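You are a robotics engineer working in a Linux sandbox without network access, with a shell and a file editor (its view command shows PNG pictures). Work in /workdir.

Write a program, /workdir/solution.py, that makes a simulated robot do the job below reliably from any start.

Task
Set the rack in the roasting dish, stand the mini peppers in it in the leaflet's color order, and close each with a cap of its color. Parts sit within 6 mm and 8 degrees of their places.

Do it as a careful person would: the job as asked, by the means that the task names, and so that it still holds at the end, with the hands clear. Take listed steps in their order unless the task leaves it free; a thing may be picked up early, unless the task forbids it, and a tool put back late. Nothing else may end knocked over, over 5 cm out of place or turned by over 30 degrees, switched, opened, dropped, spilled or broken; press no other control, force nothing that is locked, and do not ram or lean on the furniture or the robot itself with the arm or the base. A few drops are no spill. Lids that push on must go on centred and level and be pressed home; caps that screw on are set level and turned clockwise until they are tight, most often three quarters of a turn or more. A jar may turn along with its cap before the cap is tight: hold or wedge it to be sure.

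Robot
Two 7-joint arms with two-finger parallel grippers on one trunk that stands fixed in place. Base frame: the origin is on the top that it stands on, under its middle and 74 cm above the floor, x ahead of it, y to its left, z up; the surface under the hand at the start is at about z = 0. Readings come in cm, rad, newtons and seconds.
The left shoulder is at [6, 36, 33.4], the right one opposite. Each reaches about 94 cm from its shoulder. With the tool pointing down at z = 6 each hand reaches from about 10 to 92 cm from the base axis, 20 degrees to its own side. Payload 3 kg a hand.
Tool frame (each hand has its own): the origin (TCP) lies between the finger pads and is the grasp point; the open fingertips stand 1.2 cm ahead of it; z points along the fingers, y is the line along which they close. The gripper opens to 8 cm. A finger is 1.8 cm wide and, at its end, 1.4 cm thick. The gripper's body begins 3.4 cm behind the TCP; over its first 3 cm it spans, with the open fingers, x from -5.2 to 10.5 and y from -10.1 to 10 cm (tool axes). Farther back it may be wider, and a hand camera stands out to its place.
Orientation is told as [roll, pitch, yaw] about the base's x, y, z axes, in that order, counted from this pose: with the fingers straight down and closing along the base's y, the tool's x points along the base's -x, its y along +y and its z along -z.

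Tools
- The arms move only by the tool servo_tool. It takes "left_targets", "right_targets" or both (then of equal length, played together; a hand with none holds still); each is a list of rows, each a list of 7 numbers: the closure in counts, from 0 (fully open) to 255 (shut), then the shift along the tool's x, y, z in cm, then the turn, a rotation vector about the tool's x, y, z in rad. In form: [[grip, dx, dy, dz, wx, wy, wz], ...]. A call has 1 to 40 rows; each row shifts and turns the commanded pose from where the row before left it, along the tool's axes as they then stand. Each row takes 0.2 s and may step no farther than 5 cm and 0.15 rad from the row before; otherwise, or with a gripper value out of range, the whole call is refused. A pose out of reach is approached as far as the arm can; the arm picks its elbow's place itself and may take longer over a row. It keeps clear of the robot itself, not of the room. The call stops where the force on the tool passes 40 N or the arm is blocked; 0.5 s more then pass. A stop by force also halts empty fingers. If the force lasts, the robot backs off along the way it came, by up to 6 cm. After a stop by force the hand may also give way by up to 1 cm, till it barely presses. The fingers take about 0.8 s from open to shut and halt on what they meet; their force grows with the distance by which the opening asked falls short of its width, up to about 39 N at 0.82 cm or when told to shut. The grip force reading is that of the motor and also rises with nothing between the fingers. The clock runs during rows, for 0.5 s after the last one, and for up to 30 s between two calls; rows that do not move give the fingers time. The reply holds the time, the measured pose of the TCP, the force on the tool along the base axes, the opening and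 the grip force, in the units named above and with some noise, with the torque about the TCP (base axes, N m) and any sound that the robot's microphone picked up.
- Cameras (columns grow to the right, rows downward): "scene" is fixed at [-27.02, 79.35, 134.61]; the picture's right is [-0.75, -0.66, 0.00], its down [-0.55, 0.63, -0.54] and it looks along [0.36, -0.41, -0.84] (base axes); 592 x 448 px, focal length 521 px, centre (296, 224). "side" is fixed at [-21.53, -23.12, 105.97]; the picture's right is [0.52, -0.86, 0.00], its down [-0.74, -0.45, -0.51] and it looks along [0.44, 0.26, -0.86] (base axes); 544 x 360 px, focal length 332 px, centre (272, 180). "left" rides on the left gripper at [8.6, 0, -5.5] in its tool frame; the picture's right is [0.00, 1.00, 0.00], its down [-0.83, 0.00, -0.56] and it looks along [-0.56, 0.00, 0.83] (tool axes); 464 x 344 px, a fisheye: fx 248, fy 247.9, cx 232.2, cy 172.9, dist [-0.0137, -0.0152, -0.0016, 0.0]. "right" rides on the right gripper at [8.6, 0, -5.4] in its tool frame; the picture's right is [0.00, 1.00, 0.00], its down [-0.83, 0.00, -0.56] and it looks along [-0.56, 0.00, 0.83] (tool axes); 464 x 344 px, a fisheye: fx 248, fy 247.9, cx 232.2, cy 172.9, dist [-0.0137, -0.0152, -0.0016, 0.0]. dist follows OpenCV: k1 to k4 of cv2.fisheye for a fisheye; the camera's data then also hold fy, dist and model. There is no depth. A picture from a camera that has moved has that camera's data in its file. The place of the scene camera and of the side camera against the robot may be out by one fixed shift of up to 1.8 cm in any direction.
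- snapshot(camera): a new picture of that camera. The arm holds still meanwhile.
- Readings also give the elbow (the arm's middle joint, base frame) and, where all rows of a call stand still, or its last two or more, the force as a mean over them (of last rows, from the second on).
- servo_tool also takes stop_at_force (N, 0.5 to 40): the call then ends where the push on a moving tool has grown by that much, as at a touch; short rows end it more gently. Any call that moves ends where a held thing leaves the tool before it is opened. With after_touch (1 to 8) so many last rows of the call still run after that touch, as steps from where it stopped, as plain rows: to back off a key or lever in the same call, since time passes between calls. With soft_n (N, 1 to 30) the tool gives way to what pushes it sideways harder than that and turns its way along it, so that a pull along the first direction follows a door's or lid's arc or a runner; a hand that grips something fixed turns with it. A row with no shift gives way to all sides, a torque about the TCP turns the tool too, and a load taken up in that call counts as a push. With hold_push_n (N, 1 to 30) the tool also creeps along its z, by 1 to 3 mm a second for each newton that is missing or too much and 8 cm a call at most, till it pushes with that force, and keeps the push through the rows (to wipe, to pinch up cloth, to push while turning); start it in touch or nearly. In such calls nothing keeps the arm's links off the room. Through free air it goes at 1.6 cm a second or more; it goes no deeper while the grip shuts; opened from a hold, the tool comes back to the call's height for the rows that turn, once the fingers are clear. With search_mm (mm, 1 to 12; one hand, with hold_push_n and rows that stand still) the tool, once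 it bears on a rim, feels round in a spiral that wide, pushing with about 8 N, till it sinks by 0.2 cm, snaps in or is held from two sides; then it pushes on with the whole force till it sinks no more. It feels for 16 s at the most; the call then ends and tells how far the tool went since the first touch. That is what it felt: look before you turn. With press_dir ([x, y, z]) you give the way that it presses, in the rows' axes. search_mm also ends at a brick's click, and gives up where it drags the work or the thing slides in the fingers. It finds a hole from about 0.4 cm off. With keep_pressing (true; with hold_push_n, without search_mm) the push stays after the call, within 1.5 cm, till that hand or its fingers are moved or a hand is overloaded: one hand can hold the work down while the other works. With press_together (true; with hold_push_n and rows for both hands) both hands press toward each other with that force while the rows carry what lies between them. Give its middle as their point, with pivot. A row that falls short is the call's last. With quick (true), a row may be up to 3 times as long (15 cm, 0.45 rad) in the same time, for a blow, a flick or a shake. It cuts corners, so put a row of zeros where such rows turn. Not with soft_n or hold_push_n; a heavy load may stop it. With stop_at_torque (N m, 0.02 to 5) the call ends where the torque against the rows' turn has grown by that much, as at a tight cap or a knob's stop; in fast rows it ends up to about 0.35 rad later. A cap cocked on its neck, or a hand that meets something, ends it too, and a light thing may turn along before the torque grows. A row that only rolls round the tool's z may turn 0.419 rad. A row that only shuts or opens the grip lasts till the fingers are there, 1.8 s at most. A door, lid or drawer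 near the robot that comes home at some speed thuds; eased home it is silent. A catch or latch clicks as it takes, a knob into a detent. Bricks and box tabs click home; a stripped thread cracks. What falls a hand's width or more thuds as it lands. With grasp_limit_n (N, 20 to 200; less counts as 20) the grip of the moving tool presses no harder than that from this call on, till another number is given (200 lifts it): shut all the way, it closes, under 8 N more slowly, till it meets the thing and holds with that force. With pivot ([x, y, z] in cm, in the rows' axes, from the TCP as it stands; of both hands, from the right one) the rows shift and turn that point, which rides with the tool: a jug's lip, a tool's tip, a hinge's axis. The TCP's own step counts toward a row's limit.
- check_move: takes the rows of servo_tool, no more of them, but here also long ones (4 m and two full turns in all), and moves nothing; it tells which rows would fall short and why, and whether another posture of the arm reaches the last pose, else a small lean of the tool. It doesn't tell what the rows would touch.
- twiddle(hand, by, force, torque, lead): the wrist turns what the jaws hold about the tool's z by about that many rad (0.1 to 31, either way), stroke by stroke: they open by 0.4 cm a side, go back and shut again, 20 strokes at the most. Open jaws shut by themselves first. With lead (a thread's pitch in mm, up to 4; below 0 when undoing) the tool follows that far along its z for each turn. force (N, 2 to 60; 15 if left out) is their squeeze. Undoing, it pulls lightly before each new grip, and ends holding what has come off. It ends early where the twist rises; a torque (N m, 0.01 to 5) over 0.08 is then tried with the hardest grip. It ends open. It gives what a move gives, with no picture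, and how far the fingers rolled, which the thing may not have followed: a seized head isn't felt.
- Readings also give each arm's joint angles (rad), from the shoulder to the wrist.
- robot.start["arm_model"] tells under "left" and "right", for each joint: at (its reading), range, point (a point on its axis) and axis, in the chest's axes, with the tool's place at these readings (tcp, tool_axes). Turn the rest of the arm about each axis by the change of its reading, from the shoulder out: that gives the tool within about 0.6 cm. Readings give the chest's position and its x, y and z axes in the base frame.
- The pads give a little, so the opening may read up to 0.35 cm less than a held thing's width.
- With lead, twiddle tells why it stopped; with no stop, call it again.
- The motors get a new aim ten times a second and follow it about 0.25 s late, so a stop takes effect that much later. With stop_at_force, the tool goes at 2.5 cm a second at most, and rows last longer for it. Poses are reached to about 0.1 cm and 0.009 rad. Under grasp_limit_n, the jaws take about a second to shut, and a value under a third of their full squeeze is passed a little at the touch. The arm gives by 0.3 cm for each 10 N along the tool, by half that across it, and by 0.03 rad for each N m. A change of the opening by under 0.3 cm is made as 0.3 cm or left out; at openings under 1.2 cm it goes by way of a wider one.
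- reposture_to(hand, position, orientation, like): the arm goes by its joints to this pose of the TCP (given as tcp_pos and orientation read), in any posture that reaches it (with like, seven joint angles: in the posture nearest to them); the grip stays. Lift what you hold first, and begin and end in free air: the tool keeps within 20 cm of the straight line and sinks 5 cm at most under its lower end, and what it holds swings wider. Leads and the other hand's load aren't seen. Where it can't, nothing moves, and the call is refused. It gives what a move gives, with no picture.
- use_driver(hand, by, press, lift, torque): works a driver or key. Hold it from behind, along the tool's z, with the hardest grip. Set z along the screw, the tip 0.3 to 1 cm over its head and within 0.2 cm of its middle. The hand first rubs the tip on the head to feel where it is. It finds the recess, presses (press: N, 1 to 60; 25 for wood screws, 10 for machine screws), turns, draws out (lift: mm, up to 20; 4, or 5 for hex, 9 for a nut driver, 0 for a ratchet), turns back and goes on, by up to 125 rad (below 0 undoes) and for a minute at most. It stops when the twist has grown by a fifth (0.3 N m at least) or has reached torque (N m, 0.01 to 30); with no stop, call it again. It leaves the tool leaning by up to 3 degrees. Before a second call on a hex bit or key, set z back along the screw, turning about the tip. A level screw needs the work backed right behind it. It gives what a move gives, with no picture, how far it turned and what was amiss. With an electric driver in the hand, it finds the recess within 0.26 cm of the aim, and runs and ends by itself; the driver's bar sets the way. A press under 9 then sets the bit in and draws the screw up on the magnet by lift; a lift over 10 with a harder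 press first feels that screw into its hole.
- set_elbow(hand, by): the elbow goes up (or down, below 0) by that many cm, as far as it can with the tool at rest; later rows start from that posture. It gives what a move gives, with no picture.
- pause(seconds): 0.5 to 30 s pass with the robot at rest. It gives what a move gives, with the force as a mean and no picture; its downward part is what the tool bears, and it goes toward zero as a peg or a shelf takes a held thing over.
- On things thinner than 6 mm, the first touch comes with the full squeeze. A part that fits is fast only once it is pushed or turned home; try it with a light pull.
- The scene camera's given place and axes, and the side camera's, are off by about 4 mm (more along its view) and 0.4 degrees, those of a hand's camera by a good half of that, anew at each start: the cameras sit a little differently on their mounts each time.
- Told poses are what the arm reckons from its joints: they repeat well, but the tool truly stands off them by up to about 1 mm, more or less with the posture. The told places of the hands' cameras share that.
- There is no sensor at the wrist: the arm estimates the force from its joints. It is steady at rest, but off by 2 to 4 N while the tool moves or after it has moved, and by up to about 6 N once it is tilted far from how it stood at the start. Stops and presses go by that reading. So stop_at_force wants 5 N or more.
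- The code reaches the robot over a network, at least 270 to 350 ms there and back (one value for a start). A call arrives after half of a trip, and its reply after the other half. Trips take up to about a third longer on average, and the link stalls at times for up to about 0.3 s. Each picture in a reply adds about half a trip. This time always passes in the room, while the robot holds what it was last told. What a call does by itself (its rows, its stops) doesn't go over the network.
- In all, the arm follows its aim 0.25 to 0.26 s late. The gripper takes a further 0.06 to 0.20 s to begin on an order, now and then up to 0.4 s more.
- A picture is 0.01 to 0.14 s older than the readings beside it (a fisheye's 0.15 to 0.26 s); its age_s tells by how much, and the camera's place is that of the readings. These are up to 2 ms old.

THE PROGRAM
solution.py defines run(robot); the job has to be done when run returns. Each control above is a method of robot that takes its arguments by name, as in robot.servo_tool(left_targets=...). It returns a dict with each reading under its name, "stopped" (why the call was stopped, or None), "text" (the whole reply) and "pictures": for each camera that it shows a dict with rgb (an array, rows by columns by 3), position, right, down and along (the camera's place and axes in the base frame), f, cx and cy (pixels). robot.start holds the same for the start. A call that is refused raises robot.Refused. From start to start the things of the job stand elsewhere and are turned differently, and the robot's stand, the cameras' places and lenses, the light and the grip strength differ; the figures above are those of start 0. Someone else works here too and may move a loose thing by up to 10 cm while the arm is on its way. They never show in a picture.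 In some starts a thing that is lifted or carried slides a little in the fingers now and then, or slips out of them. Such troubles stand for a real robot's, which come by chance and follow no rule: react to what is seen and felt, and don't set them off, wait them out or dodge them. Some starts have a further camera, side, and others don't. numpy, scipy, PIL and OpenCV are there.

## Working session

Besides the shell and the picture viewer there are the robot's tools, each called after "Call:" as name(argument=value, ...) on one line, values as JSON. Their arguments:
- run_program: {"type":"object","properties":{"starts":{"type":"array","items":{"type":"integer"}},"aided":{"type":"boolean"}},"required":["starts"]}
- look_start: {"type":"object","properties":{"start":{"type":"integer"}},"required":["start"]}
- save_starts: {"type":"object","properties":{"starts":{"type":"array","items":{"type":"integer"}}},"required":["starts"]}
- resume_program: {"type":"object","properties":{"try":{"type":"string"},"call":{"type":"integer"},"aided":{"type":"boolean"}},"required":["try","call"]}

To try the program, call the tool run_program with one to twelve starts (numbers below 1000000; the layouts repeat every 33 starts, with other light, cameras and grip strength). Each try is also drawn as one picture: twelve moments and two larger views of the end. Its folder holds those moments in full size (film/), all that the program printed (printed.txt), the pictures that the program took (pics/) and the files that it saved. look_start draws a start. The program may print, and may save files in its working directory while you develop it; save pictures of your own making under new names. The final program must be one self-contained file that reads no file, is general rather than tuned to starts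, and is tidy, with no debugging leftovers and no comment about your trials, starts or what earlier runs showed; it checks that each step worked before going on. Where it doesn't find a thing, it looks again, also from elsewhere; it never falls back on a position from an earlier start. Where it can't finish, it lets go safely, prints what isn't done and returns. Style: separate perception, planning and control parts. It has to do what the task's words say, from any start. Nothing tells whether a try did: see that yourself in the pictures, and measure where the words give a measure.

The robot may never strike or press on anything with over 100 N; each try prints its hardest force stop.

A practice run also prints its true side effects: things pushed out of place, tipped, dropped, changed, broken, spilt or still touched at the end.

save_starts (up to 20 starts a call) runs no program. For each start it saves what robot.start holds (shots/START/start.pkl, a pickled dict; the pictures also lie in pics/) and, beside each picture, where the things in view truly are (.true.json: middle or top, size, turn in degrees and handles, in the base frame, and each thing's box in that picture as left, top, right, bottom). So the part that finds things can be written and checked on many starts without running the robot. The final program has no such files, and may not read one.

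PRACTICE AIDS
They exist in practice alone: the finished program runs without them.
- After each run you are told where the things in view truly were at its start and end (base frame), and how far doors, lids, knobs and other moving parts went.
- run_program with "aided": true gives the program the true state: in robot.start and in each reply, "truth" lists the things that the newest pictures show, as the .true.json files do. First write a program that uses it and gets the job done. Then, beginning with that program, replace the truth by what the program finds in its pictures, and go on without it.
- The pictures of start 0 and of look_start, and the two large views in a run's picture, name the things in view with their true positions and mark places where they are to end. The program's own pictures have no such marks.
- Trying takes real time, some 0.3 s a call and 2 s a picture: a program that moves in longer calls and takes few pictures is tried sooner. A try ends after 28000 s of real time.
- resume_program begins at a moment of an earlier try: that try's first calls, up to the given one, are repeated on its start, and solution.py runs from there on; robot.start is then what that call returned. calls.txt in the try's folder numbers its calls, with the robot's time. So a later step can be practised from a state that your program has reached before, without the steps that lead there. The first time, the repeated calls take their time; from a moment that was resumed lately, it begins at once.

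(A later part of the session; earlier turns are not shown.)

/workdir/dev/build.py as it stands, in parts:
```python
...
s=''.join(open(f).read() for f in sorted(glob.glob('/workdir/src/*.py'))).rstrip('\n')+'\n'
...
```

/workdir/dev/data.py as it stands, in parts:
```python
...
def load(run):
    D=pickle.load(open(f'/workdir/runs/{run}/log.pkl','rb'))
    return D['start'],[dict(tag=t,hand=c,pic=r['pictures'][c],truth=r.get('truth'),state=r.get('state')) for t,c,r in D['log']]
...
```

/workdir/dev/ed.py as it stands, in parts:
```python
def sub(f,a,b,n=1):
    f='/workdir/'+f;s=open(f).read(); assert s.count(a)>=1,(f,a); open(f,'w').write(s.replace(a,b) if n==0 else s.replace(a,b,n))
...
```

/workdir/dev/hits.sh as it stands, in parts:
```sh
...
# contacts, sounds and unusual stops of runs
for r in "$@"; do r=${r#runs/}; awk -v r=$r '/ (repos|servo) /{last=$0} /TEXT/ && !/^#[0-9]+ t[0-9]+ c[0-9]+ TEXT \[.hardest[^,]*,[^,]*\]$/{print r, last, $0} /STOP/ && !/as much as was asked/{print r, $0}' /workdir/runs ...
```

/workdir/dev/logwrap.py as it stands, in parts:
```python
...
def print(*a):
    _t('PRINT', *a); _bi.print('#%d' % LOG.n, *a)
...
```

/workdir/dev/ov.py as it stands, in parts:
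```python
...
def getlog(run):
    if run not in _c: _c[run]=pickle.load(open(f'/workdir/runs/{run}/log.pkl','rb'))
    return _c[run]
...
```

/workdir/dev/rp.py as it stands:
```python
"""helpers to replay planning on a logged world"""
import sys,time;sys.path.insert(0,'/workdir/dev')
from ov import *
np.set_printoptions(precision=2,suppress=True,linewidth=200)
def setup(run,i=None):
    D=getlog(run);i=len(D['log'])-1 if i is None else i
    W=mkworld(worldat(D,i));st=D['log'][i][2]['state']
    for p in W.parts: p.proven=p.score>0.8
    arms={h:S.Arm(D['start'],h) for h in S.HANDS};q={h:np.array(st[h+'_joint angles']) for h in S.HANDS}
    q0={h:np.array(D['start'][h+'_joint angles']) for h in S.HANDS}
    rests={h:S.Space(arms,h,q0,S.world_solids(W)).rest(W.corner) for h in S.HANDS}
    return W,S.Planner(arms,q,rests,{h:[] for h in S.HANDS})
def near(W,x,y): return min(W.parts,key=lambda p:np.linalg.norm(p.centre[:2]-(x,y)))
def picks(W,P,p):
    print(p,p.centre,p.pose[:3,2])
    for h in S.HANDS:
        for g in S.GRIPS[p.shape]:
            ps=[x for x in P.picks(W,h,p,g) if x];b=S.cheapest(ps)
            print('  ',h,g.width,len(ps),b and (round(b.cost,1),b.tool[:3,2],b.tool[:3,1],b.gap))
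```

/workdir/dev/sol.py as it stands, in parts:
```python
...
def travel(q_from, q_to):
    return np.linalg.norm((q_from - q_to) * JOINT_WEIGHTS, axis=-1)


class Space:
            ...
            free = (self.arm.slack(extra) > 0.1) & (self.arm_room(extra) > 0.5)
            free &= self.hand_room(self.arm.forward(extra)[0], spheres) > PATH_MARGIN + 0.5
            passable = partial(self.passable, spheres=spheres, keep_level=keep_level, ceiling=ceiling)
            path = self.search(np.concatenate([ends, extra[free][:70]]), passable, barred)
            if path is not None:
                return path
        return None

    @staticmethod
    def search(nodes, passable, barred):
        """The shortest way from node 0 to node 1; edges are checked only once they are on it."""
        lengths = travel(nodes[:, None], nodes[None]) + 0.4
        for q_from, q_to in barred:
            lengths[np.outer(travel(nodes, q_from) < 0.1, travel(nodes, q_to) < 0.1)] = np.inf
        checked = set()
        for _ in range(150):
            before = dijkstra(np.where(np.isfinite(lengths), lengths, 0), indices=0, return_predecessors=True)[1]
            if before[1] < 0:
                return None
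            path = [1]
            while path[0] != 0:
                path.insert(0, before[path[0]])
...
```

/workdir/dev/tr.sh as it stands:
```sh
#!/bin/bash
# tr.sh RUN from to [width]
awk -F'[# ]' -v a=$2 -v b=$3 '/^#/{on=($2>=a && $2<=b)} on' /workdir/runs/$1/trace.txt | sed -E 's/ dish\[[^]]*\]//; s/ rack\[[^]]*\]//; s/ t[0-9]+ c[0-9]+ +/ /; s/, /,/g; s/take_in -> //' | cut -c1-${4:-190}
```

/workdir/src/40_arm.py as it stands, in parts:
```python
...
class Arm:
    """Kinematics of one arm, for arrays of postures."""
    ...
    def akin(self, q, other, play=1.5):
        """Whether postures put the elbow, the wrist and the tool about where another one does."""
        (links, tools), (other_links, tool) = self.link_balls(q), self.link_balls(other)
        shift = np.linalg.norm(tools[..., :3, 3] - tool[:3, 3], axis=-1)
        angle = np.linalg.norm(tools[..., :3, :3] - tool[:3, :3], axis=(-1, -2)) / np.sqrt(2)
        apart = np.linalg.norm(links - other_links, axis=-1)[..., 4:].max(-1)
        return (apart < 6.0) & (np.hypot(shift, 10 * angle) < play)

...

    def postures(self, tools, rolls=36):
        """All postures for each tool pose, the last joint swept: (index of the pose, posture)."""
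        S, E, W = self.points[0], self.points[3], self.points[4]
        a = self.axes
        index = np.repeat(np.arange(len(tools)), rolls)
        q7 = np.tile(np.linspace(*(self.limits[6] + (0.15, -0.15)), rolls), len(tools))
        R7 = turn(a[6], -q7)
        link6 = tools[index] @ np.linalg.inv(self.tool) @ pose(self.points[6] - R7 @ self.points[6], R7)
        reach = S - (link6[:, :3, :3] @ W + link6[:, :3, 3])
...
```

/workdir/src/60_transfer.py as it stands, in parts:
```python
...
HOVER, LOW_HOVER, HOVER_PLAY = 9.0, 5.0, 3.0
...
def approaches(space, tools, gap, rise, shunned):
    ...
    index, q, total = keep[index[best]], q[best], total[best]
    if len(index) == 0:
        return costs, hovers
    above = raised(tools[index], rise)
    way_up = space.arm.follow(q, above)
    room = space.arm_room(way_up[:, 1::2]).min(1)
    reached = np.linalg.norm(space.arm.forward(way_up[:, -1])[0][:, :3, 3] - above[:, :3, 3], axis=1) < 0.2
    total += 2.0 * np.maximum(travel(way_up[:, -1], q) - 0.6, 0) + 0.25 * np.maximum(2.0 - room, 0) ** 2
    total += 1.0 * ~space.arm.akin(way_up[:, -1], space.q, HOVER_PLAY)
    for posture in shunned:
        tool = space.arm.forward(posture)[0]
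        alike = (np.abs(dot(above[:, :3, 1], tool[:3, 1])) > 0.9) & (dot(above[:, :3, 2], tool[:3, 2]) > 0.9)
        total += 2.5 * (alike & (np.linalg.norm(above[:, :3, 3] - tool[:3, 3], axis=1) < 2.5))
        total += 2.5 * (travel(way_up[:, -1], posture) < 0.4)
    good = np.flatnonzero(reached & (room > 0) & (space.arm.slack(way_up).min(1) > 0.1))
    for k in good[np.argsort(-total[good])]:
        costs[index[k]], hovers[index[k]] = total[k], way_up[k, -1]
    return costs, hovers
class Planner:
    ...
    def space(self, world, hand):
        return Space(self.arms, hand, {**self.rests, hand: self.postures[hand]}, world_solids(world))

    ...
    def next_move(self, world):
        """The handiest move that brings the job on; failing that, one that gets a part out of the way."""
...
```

```bash
cd /workdir/dev; cat > q.py <<'E'
from rp import *
X=np.load('/tmp/dev.npy');dev=X[:,5];q0,p=X[:,6:13],X[:,13:20]
q3=np.maximum(abs(q0[:,2]),abs(p[:,2]));q4=np.maximum(q0[:,3],p[:,3]);tr=S.travel(q0,p)/np.maximum(abs(X[:,4]),1)*9
print('n>4',(dev>4).sum(),'right',((dev>4)&(X[:,3]==0)).sum())
E3=[0,1,1.3,1.5,1.6,1.7,1.8,3];E4=[0,2.6,2.7,2.8,2.85,2.9,3.1]
for a,b in zip(E3,E3[1:]):
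    print('q3 %.1f-%.1f'%(a,b),'  '.join('%3d/%-5d'%((m&(dev>4)).sum(),m.sum()) for c,d in zip(E4,E4[1:]) for m in [(q3>=a)&(q3<b)&(q4>=c)&(q4<d)]))
ET=[0,0.4,0.6,0.8,1,1.3,9];big=abs(X[:,4])>4
for a,b in zip(ET,ET[1:]): m=(tr>=a)&(tr<b)&big;print('travel',a,b,(m&(dev>4)).sum(),m.sum())
for x in X[(dev>3)&((X[:,3]==0)|(q3<1.6))]: print(x[:4].astype(int),x[4:6],x[6:13],x[13:20],x[20:])
E
OMP_NUM_THREADS=1 python3 q.py
```

```text
n>4 63 right 3
q3 0.0-1.0   0/7043     0/1032     0/1164     1/1071     0/1619     1/2244 
q3 1.0-1.3   0/273      0/12       0/6        0/8        0/21       1/50   
q3 1.3-1.5   0/22       0/19       0/7        0/4        0/3        0/18   
q3 1.5-1.6   0/2        0/4        0/5        0/1        1/5        0/28   
q3 1.6-1.7   0/1        0/2        0/10       0/13       2/11       4/58   
q3 1.7-1.8   0/0        0/3        0/17       1/38      15/54       9/26   
q3 1.8-3.0   0/0        0/3        0/18       0/44      14/114     14/85   
travel 0 0.4 0 5253
travel 0.4 0.6 17 3923
travel 0.6 0.8 27 715
travel 0.8 1 6 106
travel 1 1.3 3 43
travel 1.3 9 2 17
[ 30 226  74   0] [8.97 7.04] [-0.17  0.56  0.85  2.83 -2.29  0.09  0.64] [-0.38 -0.12  1.18  2.92 -1.96 -0.49  0.56] [-0.8   0.12  1.67  2.82 -2.42 -0.34  1.07]
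[ 31 238 420   1] [8.95 3.85] [-1.22  0.24  0.76  2.93 -2.26  0.02 -2.3 ] [-1.07 -0.27  0.75  2.91 -2.39 -0.48 -1.96] [-0.59 -0.18  0.34  2.86 -2.65 -0.41 -1.63]
[ 34 264  96   0] [8.98 6.1 ] [ 1.57  0.88 -1.3   2.9   1.    1.28 -0.84] [ 1.89  0.98 -1.78  2.95  0.74  1.54 -0.78] [ 1.96  0.81 -1.89  2.97  0.63  1.43 -0.66]
[ 34 269 282   1] [-6.93  6.51] [-2.13  1.22  1.59  2.88 -0.77  1.58  1.06] [-2.01  1.17  1.31  2.85 -0.98  1.43  1.05] [-1.96  0.98  1.33  2.87 -0.87  1.28  0.95]
[ 36 283 376   1] [-7.26 12.26] [ 0.3  -0.14  0.51  2.91  0.36  0.12 -0.26] [ 0.85  0.16 -0.17  2.89 -0.15 -0.15  0.12] [ 0.46  0.22  0.    2.69 -1.47 -0.05  1.22]
[ 38 287 339   1] [9.06 3.12] [-0.62  0.15  1.24  2.96  0.96  0.28  0.51] [-0.41 -0.73  1.09  2.98  1.2   1.13  0.49] [-0.34 -0.65  1.01  2.99  1.14  1.05  0.52]
[ 54 347 134   0] [ 7.35 30.2 ] [ 1.5   0.57 -1.19  2.9   0.69  1.12 -0.56] [ 2.02  0.63 -1.79  2.95  0.54  1.37 -0.52] [ 0.89 -0.38 -1.03  2.97 -0.31  1.26  0.25]
[ 54 351 425   1] [-6.92  4.31] [ 0.51  0.05 -0.75  2.81 -0.05  0.12 -3.25] [-0.09  0.31 -0.02  2.73  0.56 -0.09 -3.74] [-0.12  0.3  -0.1   2.76  0.07 -0.1  -3.35]
```

```bash
cd /workdir; cat > dev/x.py <<'E'
from ed import *
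sub('src/60_transfer.py','''    total += 1.0 * ~space.arm.akin(way_up[:, -1], space.q, HOVER_PLAY)
''','''    total += 1.0 * ~space.arm.akin(way_up[:, -1], space.q, HOVER_PLAY) + 3.0 * space.arm.may_swing(way_up).any(1)
''')
sub('src/40_arm.py','''    def postures(self, tools''','''    @staticmethod
    def may_swing(q):
        """Whether the arm is so folded and twisted that the robot is apt to swing its elbow round."""
        return (np.abs(q[..., 2]) > 1.55) & (q[..., 3] > 2.83)

    def postures(self, tools''')
E
cd dev; python3 x.py; cd ..; python3 dev/build.py; cd dev; cat > q.py <<'E'
from rp import *
import re
X=np.load('/tmp/dev.npy');ms=S.Arm.may_swing
for run,n in (('054_start347',126),('034_start264',90),('033_start257',218),('030_start218',238),('042_start325',352),('042_start325',316),('042_start323',313),('036_start267',252),('054_start346',250),('042_start327',304)):
    D=getlog(run);c=[i for i,l in enumerate(D['log']) if int(l[0][1:])<=n and i in D['worlds'] and not D['worlds'][i]['load'] and l[2]['state'][l[1]+'_tcp_pos'][2]>0]
    for i in c[-2:]:
        o=[]
        for f in (lambda q:q[...,0]>99,ms):
            S.Arm.may_swing=staticmethod(f);W,P=setup(run,i);m=P.next_move(W);t=m.transfer
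            o.append('%s hole %s cost %.1f swing %s'%(t.part,m.hole,t.cost,[int(ms(s.hover)) for s in (t.pick,t.place)]))
        print(run,i,' | '.join(o))
E
OMP_NUM_THREADS=1 python3 q.py
```

```text
054_start347 36 green pepper hole 6 cost 5.1 swing [0, 0] | green pepper hole 6 cost 5.1 swing [0, 0]
054_start347 38 yellow pepper hole 5 cost 7.5 swing [1, 0] | yellow pepper hole 5 cost 7.7 swing [0, 0]
034_start264 22 green pepper hole 6 cost 3.0 swing [0, 0] | green pepper hole 6 cost 3.0 swing [0, 0]
034_start264 24 yellow pepper hole 5 cost 6.5 swing [1, 0] | yellow pepper hole 5 cost 7.3 swing [0, 0]
033_start257 47 orange cap hole 7 cost 6.1 swing [0, 0] | orange cap hole 7 cost 6.1 swing [0, 0]
033_start257 48 orange cap hole 7 cost 6.5 swing [0, 1] | orange cap hole 7 cost 8.2 swing [0, 0]
030_start218 52 orange cap hole 7 cost 5.8 swing [0, 0] | orange cap hole 7 cost 5.8 swing [0, 0]
030_start218 53 orange cap hole 7 cost 7.4 swing [0, 1] | orange cap hole 7 cost 4.6 swing [0, 0]
042_start325 71 red cap hole 4 cost 4.4 swing [0, 1] | red cap hole 4 cost 4.7 swing [0, 0]
042_start325 72 red cap hole 4 cost 3.2 swing [0, 1] | red cap hole 4 cost 4.1 swing [0, 0]
042_start325 65 yellow cap hole 2 cost 4.9 swing [0, 0] | yellow cap hole 2 cost 5.6 swing [0, 0]
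042_start325 66 yellow cap hole 2 cost 3.4 swing [0, 1] | yellow cap hole 2 cost 4.3 swing [0, 0]
042_start323 65 yellow cap hole 2 cost 5.2 swing [0, 1] | yellow cap hole 2 cost 5.6 swing [0, 0]
042_start323 66 yellow cap hole 2 cost 3.3 swing [0, 1] | yellow cap hole 2 cost 3.6 swing [0, 0]
036_start267 55 green cap hole 6 cost 4.6 swing [0, 0] | green cap hole 6 cost 4.6 swing [0, 0]
036_start267 56 green cap hole 6 cost 4.8 swing [0, 0] | green cap hole 6 cost 4.8 swing [0, 0]
054_start346 54 yellow cap hole 2 cost 4.5 swing [0, 1] | yellow cap hole 2 cost 5.2 swing [0, 0]
054_start346 55 yellow cap hole 2 cost 3.1 swing [0, 1] | yellow cap hole 2 cost 4.1 swing [0, 0]
042_start327 63 red cap hole 3 cost 4.3 swing [0, 0] | red cap hole 3 cost 4.3 swing [0, 0]
042_start327 64 red cap hole 3 cost 2.3 swing [0, 0] | red cap hole 3 cost 2.3 swing [0, 0]
```

```bash
cd /workdir; echo 345; bash dev/tr.sh 054_start345 413 492 170 | grep -v "servo\|repos\| pic[0-9]* [0-9]*P [0-9]*C$\|plan_place" | head -50; echo 346;  bash dev/tr.sh 054_start346 272 378 170 | grep -v "servo\|repos\| pic[0-9]* [0-9]*P [0-9]*C$\|plan_place" | uniq -f1 -c | head -50; echo 348; bash dev/tr.sh 054_start348 438 647 170 | grep -v "servo\|repos\| pic[0-9]* [0-9]*P [0-9]*C$\|plan_place\|LOAD"
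```

```text
345
#413 next_move -> orange cap hole None cost 3.0
#416 take orange cap c[37.08,7.29,6.5] tilt0 s0.98 v3 | left tcp[37.1,7.3,7.4] z[0.0,0.0,-1.0] cost0.2 | left tcp[34.0,-14.0,3.2] z[0.0,0.0,-1.0] cost1.9
#422 pic95 10P 7C LOAD orange cap c[34.02,-13.98,11.18] tilt0 s0.98 v1 intool[0.01,-0.02,2.1]
#424 release orange cap c[34.07,-13.96,2.13] tilt0 s0.98 v1
#427 next_move -> orange cap hole 0 cost 2.2
#438 take orange cap c[34.03,-13.96,2.3] tilt1 s0.98 v3 | left tcp[34.0,-14.0,2.8] z[0.02,0.0,-1.0] cost0.6 | left tcp[37.2,7.3,7.0] z[0.0,0.0,-1.0] cost1.6
#444 pic100 10P 7C LOAD orange cap c[37.23,7.31,15.48] tilt1 s0.98 v1 intool[-0.01,-0.02,1.79]
#446 release orange cap c[37.32,7.13,6.77] tilt0 s0.98 v1
#489 stand_back 
   yellow pepper c[2.01,84.9,2.51] tilt85 s0.70 v1 UNPROVEN
   yellow pepper c[4.38,100.12,2.5] tilt85 s0.78 v1 UNPROVEN
   orange pepper c[27.41,30.8,3.31] tilt0 s0.97 v3
   green pepper c[27.66,22.8,3.31] tilt0 s0.95 v3
   red pepper c[35.87,31.23,3.31] tilt0 s0.95 v3
   yellow pepper c[28.27,14.64,3.3] tilt0 s0.99 v3
   yellow pepper c[36.17,23.2,3.31] tilt0 s0.96 v3
   red pepper c[28.39,6.71,3.3] tilt0 s0.95 v3
   orange pepper c[37.22,7.23,3.3] tilt0 s0.97 v3
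   green pepper c[36.77,15.29,3.3] tilt0 s0.97 v3
   orange cap c[27.29,30.88,6.5] tilt0 s0.98 v3
   green cap c[27.74,22.8,6.5] tilt0 s1.00 v3
   red cap c[35.67,31.35,6.5] tilt0 s0.97 v3
   yellow cap c[28.04,14.79,6.5] tilt0 s0.99 v3
   yellow cap c[36.06,23.32,6.5] tilt0 s0.98 v3
   green cap c[36.53,15.34,6.5] tilt0 s1.00 v3
   red cap c[47.12,7.64,1.9] tilt131 s0.98 v3
   orange cap c[37.08,7.12,6.5] tilt0 s0.99 v3
#492 PRINT Not in place: red cap 5.
346
      1 #272 PRINT DROP red cap [43.6  9.8 13.1]
      1 #275 PRINT Trying again: the red cap slipped out of the fingers.
      1 #275 search 
      1 #282 next_move -> green cap hole 1 cost 4.2
      1 #286 take green cap c[40.13,76.16,2.14] tilt1 s0.99 v3 | left tcp[40.2,76.1,2.8] z[0.21,-0.26,-0.94] cost0.6 | left tcp[31.2,20.6,7.1] z[-0.34,-0.05,-0.94] cost2.2
      1 #293 pic62 8P 7C LOAD green cap c[31.17,20.65,15.3] tilt1 s0.94 v1 intool[-0.64,0.01,2.0]
      1 #295 release green cap c[31.24,20.51,6.92] tilt0 s0.94 v1
      1 #298 next_move -> orange cap hole 0 cost 3.4
      1 #302 take orange cap c[48.74,53.2,2.05] tilt1 s0.98 v3 | left tcp[48.7,53.2,2.6] z[-0.01,0.01,-1.0] cost0.4 | left tcp[31.8,12.7,7.0] z[0.0,0.0,-1.0] cost1.8
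      1 #310 pic65 8P 7C LOAD orange cap c[31.79,12.7,15.44] tilt2 s0.85 v1 intool[0.01,0.02,1.74]
      1 #312 release orange cap c[31.82,12.61,6.75] tilt0 s0.85 v1
      1 #318 PRINT Trying again: no cap can be brought to its place.
      1 #375 stand_back 
      1    orange pepper c[22.1,36.08,3.31] tilt0 s0.78 v3
      1    green pepper c[22.23,28.28,3.31] tilt0 s0.90 v3
      1    yellow pepper c[22.65,20.23,3.3] tilt0 s0.99 v3
      1    red pepper c[30.3,36.54,3.3] tilt0 s0.81 v3
      1    yellow pepper c[30.73,28.71,3.31] tilt0 s0.98 v3
      1    red pepper c[22.97,12.11,3.3] tilt0 s0.94 v3
      1    green pepper c[31.21,20.64,3.3] tilt0 s0.99 v3
      1    orange pepper c[31.91,12.66,3.3] tilt0 s0.90 v3
      1    orange cap c[21.93,36.25,6.5] tilt0 s0.99 v3
      1    green cap c[22.42,28.23,6.5] tilt0 s1.00 v3
      1    yellow cap c[22.58,20.26,6.5] tilt0 s1.00 v3
      1    red cap c[30.35,36.62,6.5] tilt0 s0.99 v3
      1    yellow cap c[30.78,28.62,6.5] tilt0 s1.00 v3
      1    red cap c[38.92,10.87,2.02] tilt132 s0.92 v3
      1    green cap c[31.24,20.46,6.5] tilt0 s1.00 v3
      1    orange cap c[31.77,12.64,6.5] tilt0 s0.99 v3
      1 #378 PRINT Not in place: red cap 5.
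348
#438 PRINT DROP red cap [48.8 26.7 12.5]
#441 search 
#448 next_move -> yellow cap hole 2 cost 3.6
#452 take yellow cap c[35.86,21.53,6.6] tilt14 s0.90 v3 | left tcp[35.9,21.8,7.6] z[0.0,0.1,-0.99] cost0.3 | left tcp[35.8,22.1,7.5] z[-0.01,0.34,-0.94] cost0.6
#460 release yellow cap c[35.8,21.62,6.74] tilt0 s0.96 v1
#463 next_move -> red cap hole 3 cost 3.2
#466 take red cap c[36.2,29.53,6.6] tilt14 s0.90 v3 | left tcp[36.2,29.8,7.6] z[0.03,0.27,-0.96] cost0.5 | left tcp[36.1,30.0,7.6] z[-0.05,0.5,-0.87] cost0.8
#474 release red cap c[36.13,29.99,6.84] tilt0 s0.94 v1
#477 next_move -> yellow cap hole 5 cost 3.7
#480 take yellow cap c[26.71,13.92,6.6] tilt14 s0.90 v3 | left tcp[26.7,14.2,7.6] z[-0.05,0.27,-0.96] cost0.4 | left tcp[26.7,14.4,7.6] z[-0.13,0.48,-0.87] cost0.7
#488 release yellow cap c[26.7,14.38,6.94] tilt0 s0.94 v1
#491 search 
#503 next_move -> green cap hole 6 cost 5.3
#508 take green cap c[26.84,21.71,6.6] tilt14 s0.97 v3 | right tcp[26.9,21.9,7.5] z[-0.04,-0.24,-0.97] cost0.9 | right tcp[27.1,22.3,7.5] z[0.0,0.0,-1.0] cost0.9
#516 release green cap c[27.02,22.18,7.09] tilt0 s0.94 v1
#519 next_move -> yellow cap hole 5 cost 3.5
#527 take yellow cap c[26.5,14.32,6.6] tilt14 s0.86 v3 | right tcp[26.6,14.1,7.5] z[-0.14,0.2,-0.97] cost0.7 | right tcp[26.7,14.4,7.5] z[0.0,0.0,-1.0] cost0.7
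#535 release yellow cap c[26.56,14.21,6.8] tilt0 s0.98 v1
#538 next_move -> red cap hole 3 cost 3.7
#542 PRINT Trying again: the red cap need not go there after all.
#542 next_move -> red cap hole 4 cost 4.5
#544 PRINT Trying again: the red cap can't be taken as it lies.
#544 next_move -> green cap hole 1 cost 2.9
#546 take green cap c[34.94,13.06,6.6] tilt14 s0.95 v3 | left tcp[35.1,13.2,7.5] z[-0.14,-0.2,-0.97] cost0.4 | left tcp[35.4,14.0,7.5] z[0.0,0.0,-1.0] cost0.6
#554 release green cap c[35.37,13.64,6.92] tilt0 s0.86 v1
#557 next_move -> yellow cap hole 5 cost 4.4
#561 PRINT Trying again: the yellow cap need not go there after all.
#561 next_move -> green cap hole 1 cost 3.6
#563 take green cap c[35.69,14.02,6.6] tilt14 s0.93 v2 | left tcp[35.5,13.8,7.6] z[-0.06,-0.08,-0.99] cost0.4 | left tcp[35.3,13.6,7.5] z[-0.23,-0.25,-0.94] cost0.7
#571 release green cap c[35.12,13.56,6.8] tilt0 s0.95 v1
#578 PRINT Trying again: no cap can be brought to its place.
#578 next_move -> red cap hole None cost 6.3
#583 PRINT Trying again: the red cap can't be taken as it lies.
#583 next_move -> red cap hole None cost 2.6
#585 take red cap c[36.1,29.84,6.5] tilt0 s0.84 v3 | left tcp[36.1,29.8,7.5] z[-0.17,-0.04,-0.98] cost0.4 | left tcp[46.0,48.0,3.2] z[-0.09,-0.15,-0.98] cost1.5
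#593 release red cap c[46.04,48.03,2.11] tilt0 s0.76 v1
#596 next_move -> red cap hole None cost 8.3
#600 take red cap c[43.84,26.86,1.09] tilt6 s0.89 v3 | left tcp[43.8,26.9,1.6] z[-0.07,0.03,-1.0] cost5.8 | left tcp[34.0,58.0,1.8] z[-0.17,0.0,-0.98] cost1.6
#608 release red cap c[34.01,57.92,1.19] tilt0 s0.82 v1
#611 next_move -> orange cap hole 7 cost 5.7
#614 take orange cap c[27.56,29.9,6.6] tilt14 s0.94 v3 | left tcp[27.5,30.2,7.7] z[-0.37,0.3,-0.88] cost2.0 | left tcp[27.5,30.4,7.7] z[-0.4,0.5,-0.77] cost1.2
#619 PRINT Trying again: the orange cap slipped out of the fingers.
#619 search 
#625 next_move -> orange cap hole 7 cost 6.2
#632 take orange cap c[27.4,29.89,6.6] tilt14 s0.88 v3 | right tcp[27.5,30.2,7.6] z[-0.04,0.12,-0.99] cost1.3 | right tcp[27.5,30.4,7.5] z[0.04,0.34,-0.94] cost1.4
#642 release orange cap c[27.34,30.18,6.83] tilt0 s0.95 v1
#645 stand_back 
   yellow pepper c[9.16,94.11,2.5] tilt85 s0.83 v1 UNPROVEN
   orange pepper c[27.33,30.03,3.3] tilt0 s0.91 v2
   green pepper c[26.91,22.06,3.29] tilt0 s0.98 v2
   yellow pepper c[26.5,14.11,3.3] tilt0 s0.95 v2
   red pepper c[36.21,29.64,3.3] tilt0 s0.97 v2
   red pepper c[26.27,5.78,3.3] tilt0 s0.97 v3
   green pepper c[35.15,13.43,3.3] tilt0 s0.96 v2
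   yellow pepper c[35.78,21.5,3.3] tilt0 s0.93 v1
   orange pepper c[34.67,5.81,3.3] tilt0 s0.92 v1
   orange cap c[34.79,5.54,6.5] tilt0 s0.98 v3
   yellow cap c[35.7,21.76,6.5] tilt0 s0.98 v3
   green cap c[26.91,22.11,6.5] tilt0 s0.99 v3
   yellow cap c[26.71,13.96,6.5] tilt0 s0.98 v3
   green cap c[35.09,13.58,6.5] tilt0 s1.00 v3
   red cap c[45.69,48.05,2.18] tilt1 s0.97 v3
   red cap c[33.79,57.82,1.34] tilt7 s0.98 v3
   orange cap c[27.28,30.22,6.5] tilt0 s0.98 v1
#647 PRINT Not in place: red cap 4,red cap 5.
```

```bash
cd /workdir; awk -F'[# ]' '/^#/{on=($2>=424 && $2<=492)} on' runs/054_start348/trace.txt | sed -E 's/ t[0-9]+ c[0-9]+ +/ /; s/, /,/g; s/take_in -> //' | cut -c1-170; cd dev; python3 - <<'E'
from rp import *
D=getlog('054_start348')
for i,(t,h,r) in enumerate(D['log']):
    x=[(e['centre']) for e in r.get('truth',[]) if 'dish' in e['name']]
    if x and (i==0 or x!=last): print(i,t,x)
    if x: last=x
E
```

```text
#424 servo right [34.95,5.72,7.41] gap 4.44 F [-0.4,-0.1,-0.1] {'stop_at_force': 8.0}  
#424 release orange cap c[34.87,5.89,6.7] tilt0 s0.97 v1
#425 servo right [34.95,5.73,7.42] gap 5.63 F [-0.4,-0.2,0.2]   
#426 servo right [35.01,5.73,16.47] gap 5.63 F [-1.0,-0.9,-0.6]   
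#427 pic86 9P 8C dish[31.25,18.21,-92.32] rack[31.23,18.09,0.4,-92.86]
#427 next_move -> red cap hole None cost 3.0
#428 repos right [39.28,2.44,13.95] gap 5.63 F [-0.4,0.9,-1.0]   
#429 repos right [42.36,-0.71,11.82] gap 5.63 F [-0.4,-0.4,0.1]   
#430 servo right [42.36,-0.74,11.8] gap 7.05 F [-0.6,0.2,0.1]   
#431 pic87 9P 8C dish[31.25,18.21,-92.32] rack[31.23,18.09,0.4,-92.86]
#431 take red cap c[42.39,-0.7,2.06] tilt133 s0.98 v3 | right tcp[42.3,-0.7,2.8] z[0.22,-0.05,-0.97] cost0.3 | right tcp[34.0,-16.0,4.1] z[-0.17,0.0,-0.98] cost1.7
#432 servo right [42.34,-0.71,8.87] gap 7.05 F [0.4,0.1,1.5]   
#433 servo right [42.31,-0.67,2.82] gap 7.05 F [-0.6,-0.1,0.7] {'stop_at_force': 8.0}  
#434 servo right [42.31,-0.68,2.8] gap 4.44 F [-0.5,-0.1,0.4] {'grasp_limit_n': 20}  
#435 servo right [42.29,-0.68,11.83] gap 4.41 F [0.9,0.8,-1.2]   
#436 repos right [45.34,11.8,14.45] gap 4.41 F [-0.9,1.0,-0.7]   
#437 repos right [44.99,24.31,17.19] gap 4.41 F [0.5,-0.3,-0.7]   
#438 repos right [48.51,26.48,13.15] gap 4.41 F [-1.4,0.9,-0.4]   
#438 PRINT DROP red cap [48.8 26.7 12.5]
#439 servo right [48.55,26.53,13.19] gap 8.0 F [0.4,-0.2,-0.6]   
#440 servo right [48.56,26.51,13.17] gap 0.0 F [-0.4,0.2,-1.0] {'grasp_limit_n': 20}  
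#441 servo right [48.56,26.5,13.16] gap 7.97 F [-0.4,0.2,-1.0]   
#441 search 
#442 repos right [50.69,6.65,35.08] gap 7.97 F [-0.7,1.2,-0.4]   
#443 repos right [42.01,-40.55,43.41] gap 7.97 F [-0.1,0.1,-0.6]   
#444 repos left [50.12,25.91,25.78] gap 5.68 F [1.9,0.5,-2.2]   
#445 pic88 9P 8C dish[31.25,18.21,-92.32] rack[31.23,18.09,0.4,-92.86]
#446 repos left [47.34,26.58,19.75] gap 5.68 F [2.8,-2.8,-2.3]   
#447 repos left [40.81,23.61,14.85] gap 5.68 F [1.5,-0.2,-2.3]   
#448 pic89 9P 8C dish[31.25,18.21,-92.32] rack[31.23,18.09,0.4,-92.86]
#448 next_move -> yellow cap hole 2 cost 3.6
#449 repos left [38.76,23.0,15.96] gap 5.68 F [2.4,-1.8,-1.9]   
#450 repos left [35.87,21.82,16.58] gap 5.68 F [2.1,-0.8,-2.4]   
#451 servo left [35.87,21.84,16.57] gap 6.99 F [2.1,-0.8,-2.3]   
#452 pic90 9P 8C dish[31.25,18.21,-92.32] rack[31.23,18.09,0.4,-92.86]
#452 take yellow cap c[35.86,21.53,6.6] tilt14 s0.90 v3 | left tcp[35.9,21.8,7.6] z[0.0,0.1,-0.99] cost0.3 | left tcp[35.8,22.1,7.5] z[-0.01,0.34,-0.94] cost0.6
#453 servo left [35.9,21.83,13.58] gap 6.99 F [1.4,-1.7,-0.4]   
#454 servo left [35.92,21.81,7.64] gap 6.99 F [1.9,-1.4,-1.3] {'stop_at_force': 8.0}  
#455 servo left [35.93,21.78,7.65] gap 4.49 F [0.5,-0.7,-1.6] {'grasp_limit_n': 20}  
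#456 servo left [35.95,21.89,16.68] gap 4.49 F [1.5,-0.1,-4.7]   
#456 plan_place -> left tcp[35.8,22.1,7.6] z[-0.01,0.35,-0.94] cost0.6
#457 repos left [35.74,22.09,16.55] gap 4.49 F [1.3,-1.7,-0.8]   
#458 pic91 9P 7C dish[31.25,18.21,-92.32] rack[31.23,18.09,0.4,-92.86] LOAD yellow cap c[35.68,22.06,15.32] tilt13 s0.96 v1 intool[-0.61,-0.0,2.33]
#458 plan_place -> left tcp[35.9,22.0,7.7] z[-0.05,0.13,-0.99] cost0.5
#459 servo left [35.9,21.92,15.05] gap 4.49 F [1.5,-1.0,-2.2]   
#460 servo left [35.91,21.93,7.92] gap 4.49 F [1.2,-1.0,-2.5] {'stop_at_force': 8.0}  
#460 release yellow cap c[35.8,21.62,6.74] tilt0 s0.96 v1
#461 servo left [35.91,21.93,7.93] gap 5.68 F [1.2,-1.0,-2.2]   
#462 servo left [35.91,22.0,16.93] gap 5.68 F [2.0,-1.9,-4.7]   
#463 pic92 9P 8C dish[31.25,18.21,-92.32] rack[31.23,18.09,0.4,-92.86]
#463 next_move -> red cap hole 3 cost 3.2
#464 repos left [36.13,29.82,16.69] gap 5.68 F [1.8,-2.2,-1.9]   
#465 servo left [36.13,29.86,16.67] gap 6.99 F [1.9,-2.4,-2.1]   
#466 pic93 9P 8C dish[31.25,18.21,-92.32] rack[31.23,18.09,0.4,-92.86]
#466 take red cap c[36.2,29.53,6.6] tilt14 s0.90 v3 | left tcp[36.2,29.8,7.6] z[0.03,0.27,-0.96] cost0.5 | left tcp[36.1,30.0,7.6] z[-0.05,0.5,-0.87] cost0.8
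#467 servo left [36.24,29.79,13.59] gap 6.99 F [1.7,-0.9,-0.7]   
#468 servo left [36.24,29.78,7.66] gap 6.99 F [1.9,-1.3,1.2] {'stop_at_force': 8.0}  
#469 servo left [36.21,29.78,7.64] gap 4.44 F [3.1,-1.5,-1.3] {'grasp_limit_n': 20}  
#470 servo left [36.28,29.88,16.69] gap 4.41 F [1.5,-1.0,-3.0]   
#470 plan_place -> left tcp[36.1,30.0,7.6] z[-0.39,0.32,-0.86] cost1.9
#471 repos left [36.07,29.99,16.55] gap 4.41 F [3.0,0.1,-3.2]   
#472 pic94 9P 7C dish[31.25,18.21,-92.32] rack[31.23,18.09,0.4,-92.86] LOAD red cap c[36.0,30.09,15.36] tilt7 s0.94 v1 intool[-0.96,0.0,2.2]
#472 plan_place -> left tcp[36.0,30.0,7.7] z[-0.29,0.26,-0.92] cost0.5
#473 servo left [36.04,29.94,15.02] gap 4.41 F [1.6,0.2,-2.0]   
#474 servo left [36.07,29.96,8.04] gap 4.41 F [2.6,-1.6,-0.7] {'stop_at_force': 8.0}  STOP stopped in row 20 (left hand): the force on the tool changed by as much as was 
#474 release red cap c[36.13,29.99,6.84] tilt0 s0.94 v1
#475 servo left [36.08,29.95,8.04] gap 5.63 F [2.7,-1.4,-1.7]   
#476 servo left [35.96,30.02,17.02] gap 5.63 F [2.6,-2.2,-4.6]   
#477 pic95 9P 8C dish[31.25,18.21,-92.32] rack[31.23,18.09,0.4,-92.86]
#477 next_move -> yellow cap hole 5 cost 3.7
#478 repos left [26.59,14.14,16.7] gap 5.63 F [1.7,-0.4,-2.8]   
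#479 servo left [26.62,14.17,16.76] gap 7.02 F [2.3,0.6,-2.8]   
#480 pic96 9P 8C dish[31.25,18.21,-92.32] rack[31.23,18.09,0.4,-92.86]
#480 take yellow cap c[26.71,13.92,6.6] tilt14 s0.90 v3 | left tcp[26.7,14.2,7.6] z[-0.05,0.27,-0.96] cost0.4 | left tcp[26.7,14.4,7.6] z[-0.13,0.48,-0.87] cost0.7
#481 servo left [26.66,14.18,13.6] gap 7.02 F [1.9,-1.6,-0.4]   
#482 servo left [26.68,14.22,7.64] gap 7.02 F [0.9,-1.7,-0.4] {'stop_at_force': 8.0}  
#483 servo left [26.67,14.22,7.63] gap 4.47 F [0.9,-1.8,-0.4] {'grasp_limit_n': 20}  
#484 servo left [26.64,14.19,16.67] gap 4.47 F [2.3,-1.7,-5.8]   
#484 plan_place -> left tcp[26.7,14.4,7.6] z[-0.13,0.49,-0.86] cost0.8
#485 repos left [26.73,14.39,16.56] gap 4.47 F [0.5,-2.5,-2.6]   
#486 pic97 9P 7C dish[31.25,18.21,-92.32] rack[31.23,18.09,0.4,-92.86] LOAD yellow cap c[26.73,14.41,15.36] tilt9 s0.94 v1 intool[-1.01,0.0,2.17]
#486 plan_place -> left tcp[26.7,14.6,7.7] z[-0.09,0.34,-0.93] cost0.4
#487 servo left [26.63,14.58,14.96] gap 4.47 F [2.0,-1.8,-1.8]   
#488 servo left [26.66,14.55,8.12] gap 4.47 F [1.5,-0.6,0.3] {'stop_at_force': 8.0}  
#488 release yellow cap c[26.7,14.38,6.94] tilt0 s0.94 v1
#489 servo left [26.66,14.56,8.0] gap 5.68 F [1.2,-1.5,-0.2]   
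#490 servo left [26.59,14.52,17.03] gap 5.68 F [1.0,-1.8,-3.4]   
#491 pic98 9P 7C dish[31.25,18.21,-92.32] rack[31.23,18.09,0.4,-92.86]
#491 search 
#492 repos left [28.14,14.84,25.79] gap 5.68 F [0.5,-0.7,-3.9]   
0 #2 [[31.4, 18.1, 1.7]]
77 #389 [[31.3, 17.7, 1.7]]
```

```bash
cd /workdir; sed -n '1,118p' src/35_eyes.py
```

```text
# ----------------------------------------------------------------------------------------------
# Perception: keeping the world up to date
# ----------------------------------------------------------------------------------------------

FAIR_SUPPORT, GOOD_SUPPORT, FAIR_LIKENESS = 0.4, 0.5, 0.6
STAYS_PUT = springs((0.2, 0.2, 1e-3), (1e-4, 1e-4, 0.015))
ANYHOW = springs((5.0, 5.0, 2.0), (0.15, 0.15, 0.3))


def table_spots(yaws):
    return grid(np.arange(10, 72, 2), np.arange(-64, 92, 2), np.radians(yaws))


def find_furnishings(world, views):
    """Look for whichever of rack, dish, walls, leaflet and boards is still unknown."""
    def if_likely(outline, T):
        return T if T is not None and likeness(outline, views, T) > FAIR_LIKENESS else None

    any_way = table_spots(np.arange(-180, 0, 7.5))
    if world.rack is None:
        world.rack = if_likely(RACK_EDGES, locate(RACK_EDGES, views, any_way))
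    if world.dish is None:
        dish = locate(DISH_EDGES, views, clear_of([world.rack], any_way))
        world.dish = None if dish is None else if_likely(DISH_EDGES, best_lengthwise(views, dish))
    world.corner = find_corner(views)
    if world.leaflet is None:
        spots = table_spots(np.arange(-45, 46, 7.5))
        spots = spots[(spots[:, 0] > 26) & (spots[:, 0] < world.corner[0] - 10)]
        world.leaflet = if_likely(SHEET_EDGES, locate(SHEET_EDGES, views, spots))
    while world.rack is not None and world.dish is not None:
        spots = clear_of([world.rack, world.dish, *dict(world.boards).values()], any_way)
        found = {half: if_likely(outline, locate(outline, views, spots))
                 for half, outline in BOARD_EDGES.items() if half not in dict(world.boards)}
        found = [(half, T) for half, T in found.items() if T is not None]
        if not found:
            break
        world.boards.append(max(found, key=lambda board: likeness(BOARD_EDGES[board[0]], views, board[1])))


def sighting(outline, view, T, enough):
    """The pose as a new picture sharpens it, and whether the picture confirms it (None: can't tell)."""
    distance = np.linalg.norm(T[:3, 3] - view.eye)
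    if distance > 48.0 or tally(outline, [view], T)[1] < 25:
        return T, None
    sharper = refine_outline(outline, [view], T, STAYS_PUT, (0.6, 0.4, 0.3))
    hits, in_sight = tally(outline, [view], sharper, clarity=0.5)
    if hits < enough * in_sight:
        return T, False if distance < 40.0 else None
    return sharper if distance < 40.0 else T, True


def update_furnishings(world, view):
    """Sharpen dish and rack by a picture, or doubt them. Gives whether it shows the dish unmoved."""
    mark(view, view.crowded, world, world.parts)
    seated, verdicts = world.rack_seated(), {}
    if world.rack is not None:
        rack, verdicts["rack"] = sighting(RACK_EDGES_IN_DISH if seated else RACK_EDGES_ANYWHERE, view, world.rack, 0.8)
        if seated:
            world.dish = rack @ np.linalg.inv(world.rack) @ world.dish
        world.rack = rack
    dish, verdicts["dish"] = sighting(DISH_EDGES, view, world.dish, 0.55)
    if not world.filled() or verdicts["rack"]:
        world.dish = dish
    if seated and verdicts["rack"]:
        return True
    world.doubts |= {name for name, verdict in verdicts.items() if verdict is False}
    return bool(verdicts["dish"])


def spots_round(T):
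    shifts = np.arange(-12, 13, 1.5)
    return grid(shifts, shifts, np.radians(np.arange(-30, 31, 6))) + (*T[:2, 3], yaw_of(T))


def shift_between(T, other):
    """About how far the ends of a long thing lie apart at two poses."""
    return np.linalg.norm(difference(T, other) * (1, 1, 1, 15, 15, 15))


def find_dish_again(world, view):
    """Find the dish near its last place; what is in it has gone along. Gives whether it had stayed."""
    view.crowded[:] = 0
    stayed = refine_outline(DISH_EDGES, [view], world.dish, STAYS_PUT, (0.6, 0.4, 0.3))
    dish = locate(DISH_EDGES, [view], spots_round(world.dish))
    dish = best_lengthwise([view], stayed if dish is None else dish)
    if dish_merit([view], dish) < dish_merit([view], stayed) + 0.15:
        dish = stayed
    if support(DISH_EDGES, [view], dish) < FAIR_SUPPORT:
        return False
    moved, move = shift_between(dish, world.dish) > 0.6, dish @ np.linalg.inv(world.dish)
    if moved:
        world.rack = move @ world.rack if world.rack_seated() else world.rack
        for part in filter(world.in_dish, world.parts):
            part.pose, part.views = move @ part.pose, []
    if moved or not world.filled():
        world.dish = dish
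    return not moved


def find_rack_again(world, view):
    """Find the rack near its last place, be it on something. Gives whether it had stayed."""
    if world.filled():
        return find_dish_again(world, view)
    x, y, yaw = *world.rack[:2, 3], yaw_of(world.rack)
    starts = [world.rack, locate(RACK_EDGES, [view], spots_round(world.rack)), world.rack_seat(world.rack)]
    starts += [flat_pose(x + dx, y + dy, yaw, z) for dx, dy, z in grid((-2, 0, 2), (-2, 0, 2), (0.5, 3.0))]
    fits = [refine_outline(RACK_EDGES_ANYWHERE, [view], T, ANYHOW, (1.5, 1.5, 1.0, 0.7, 0.5, 0.3))
            for T in starts if T is not None]
    rack = max(fits, key=partial(support, RACK_EDGES_ANYWHERE, [view]))
    if support(RACK_EDGES_ANYWHERE, [view], rack) < GOOD_SUPPORT:
        return False
    if tilt_of(rack) < 0.03 and rack[2, 3] < 0.9:
        level = DISH_FLOOR * within(world.dish, (2.0, 2.0), rack[:3, 3])
        rack = refine_outline(RACK_EDGES_ANYWHERE, [view], flat_pose(*rack[:2, 3], yaw_of(rack), level))
    moved, world.rack = shift_between(rack, world.rack) > 0.8, rack
    return not moved
```

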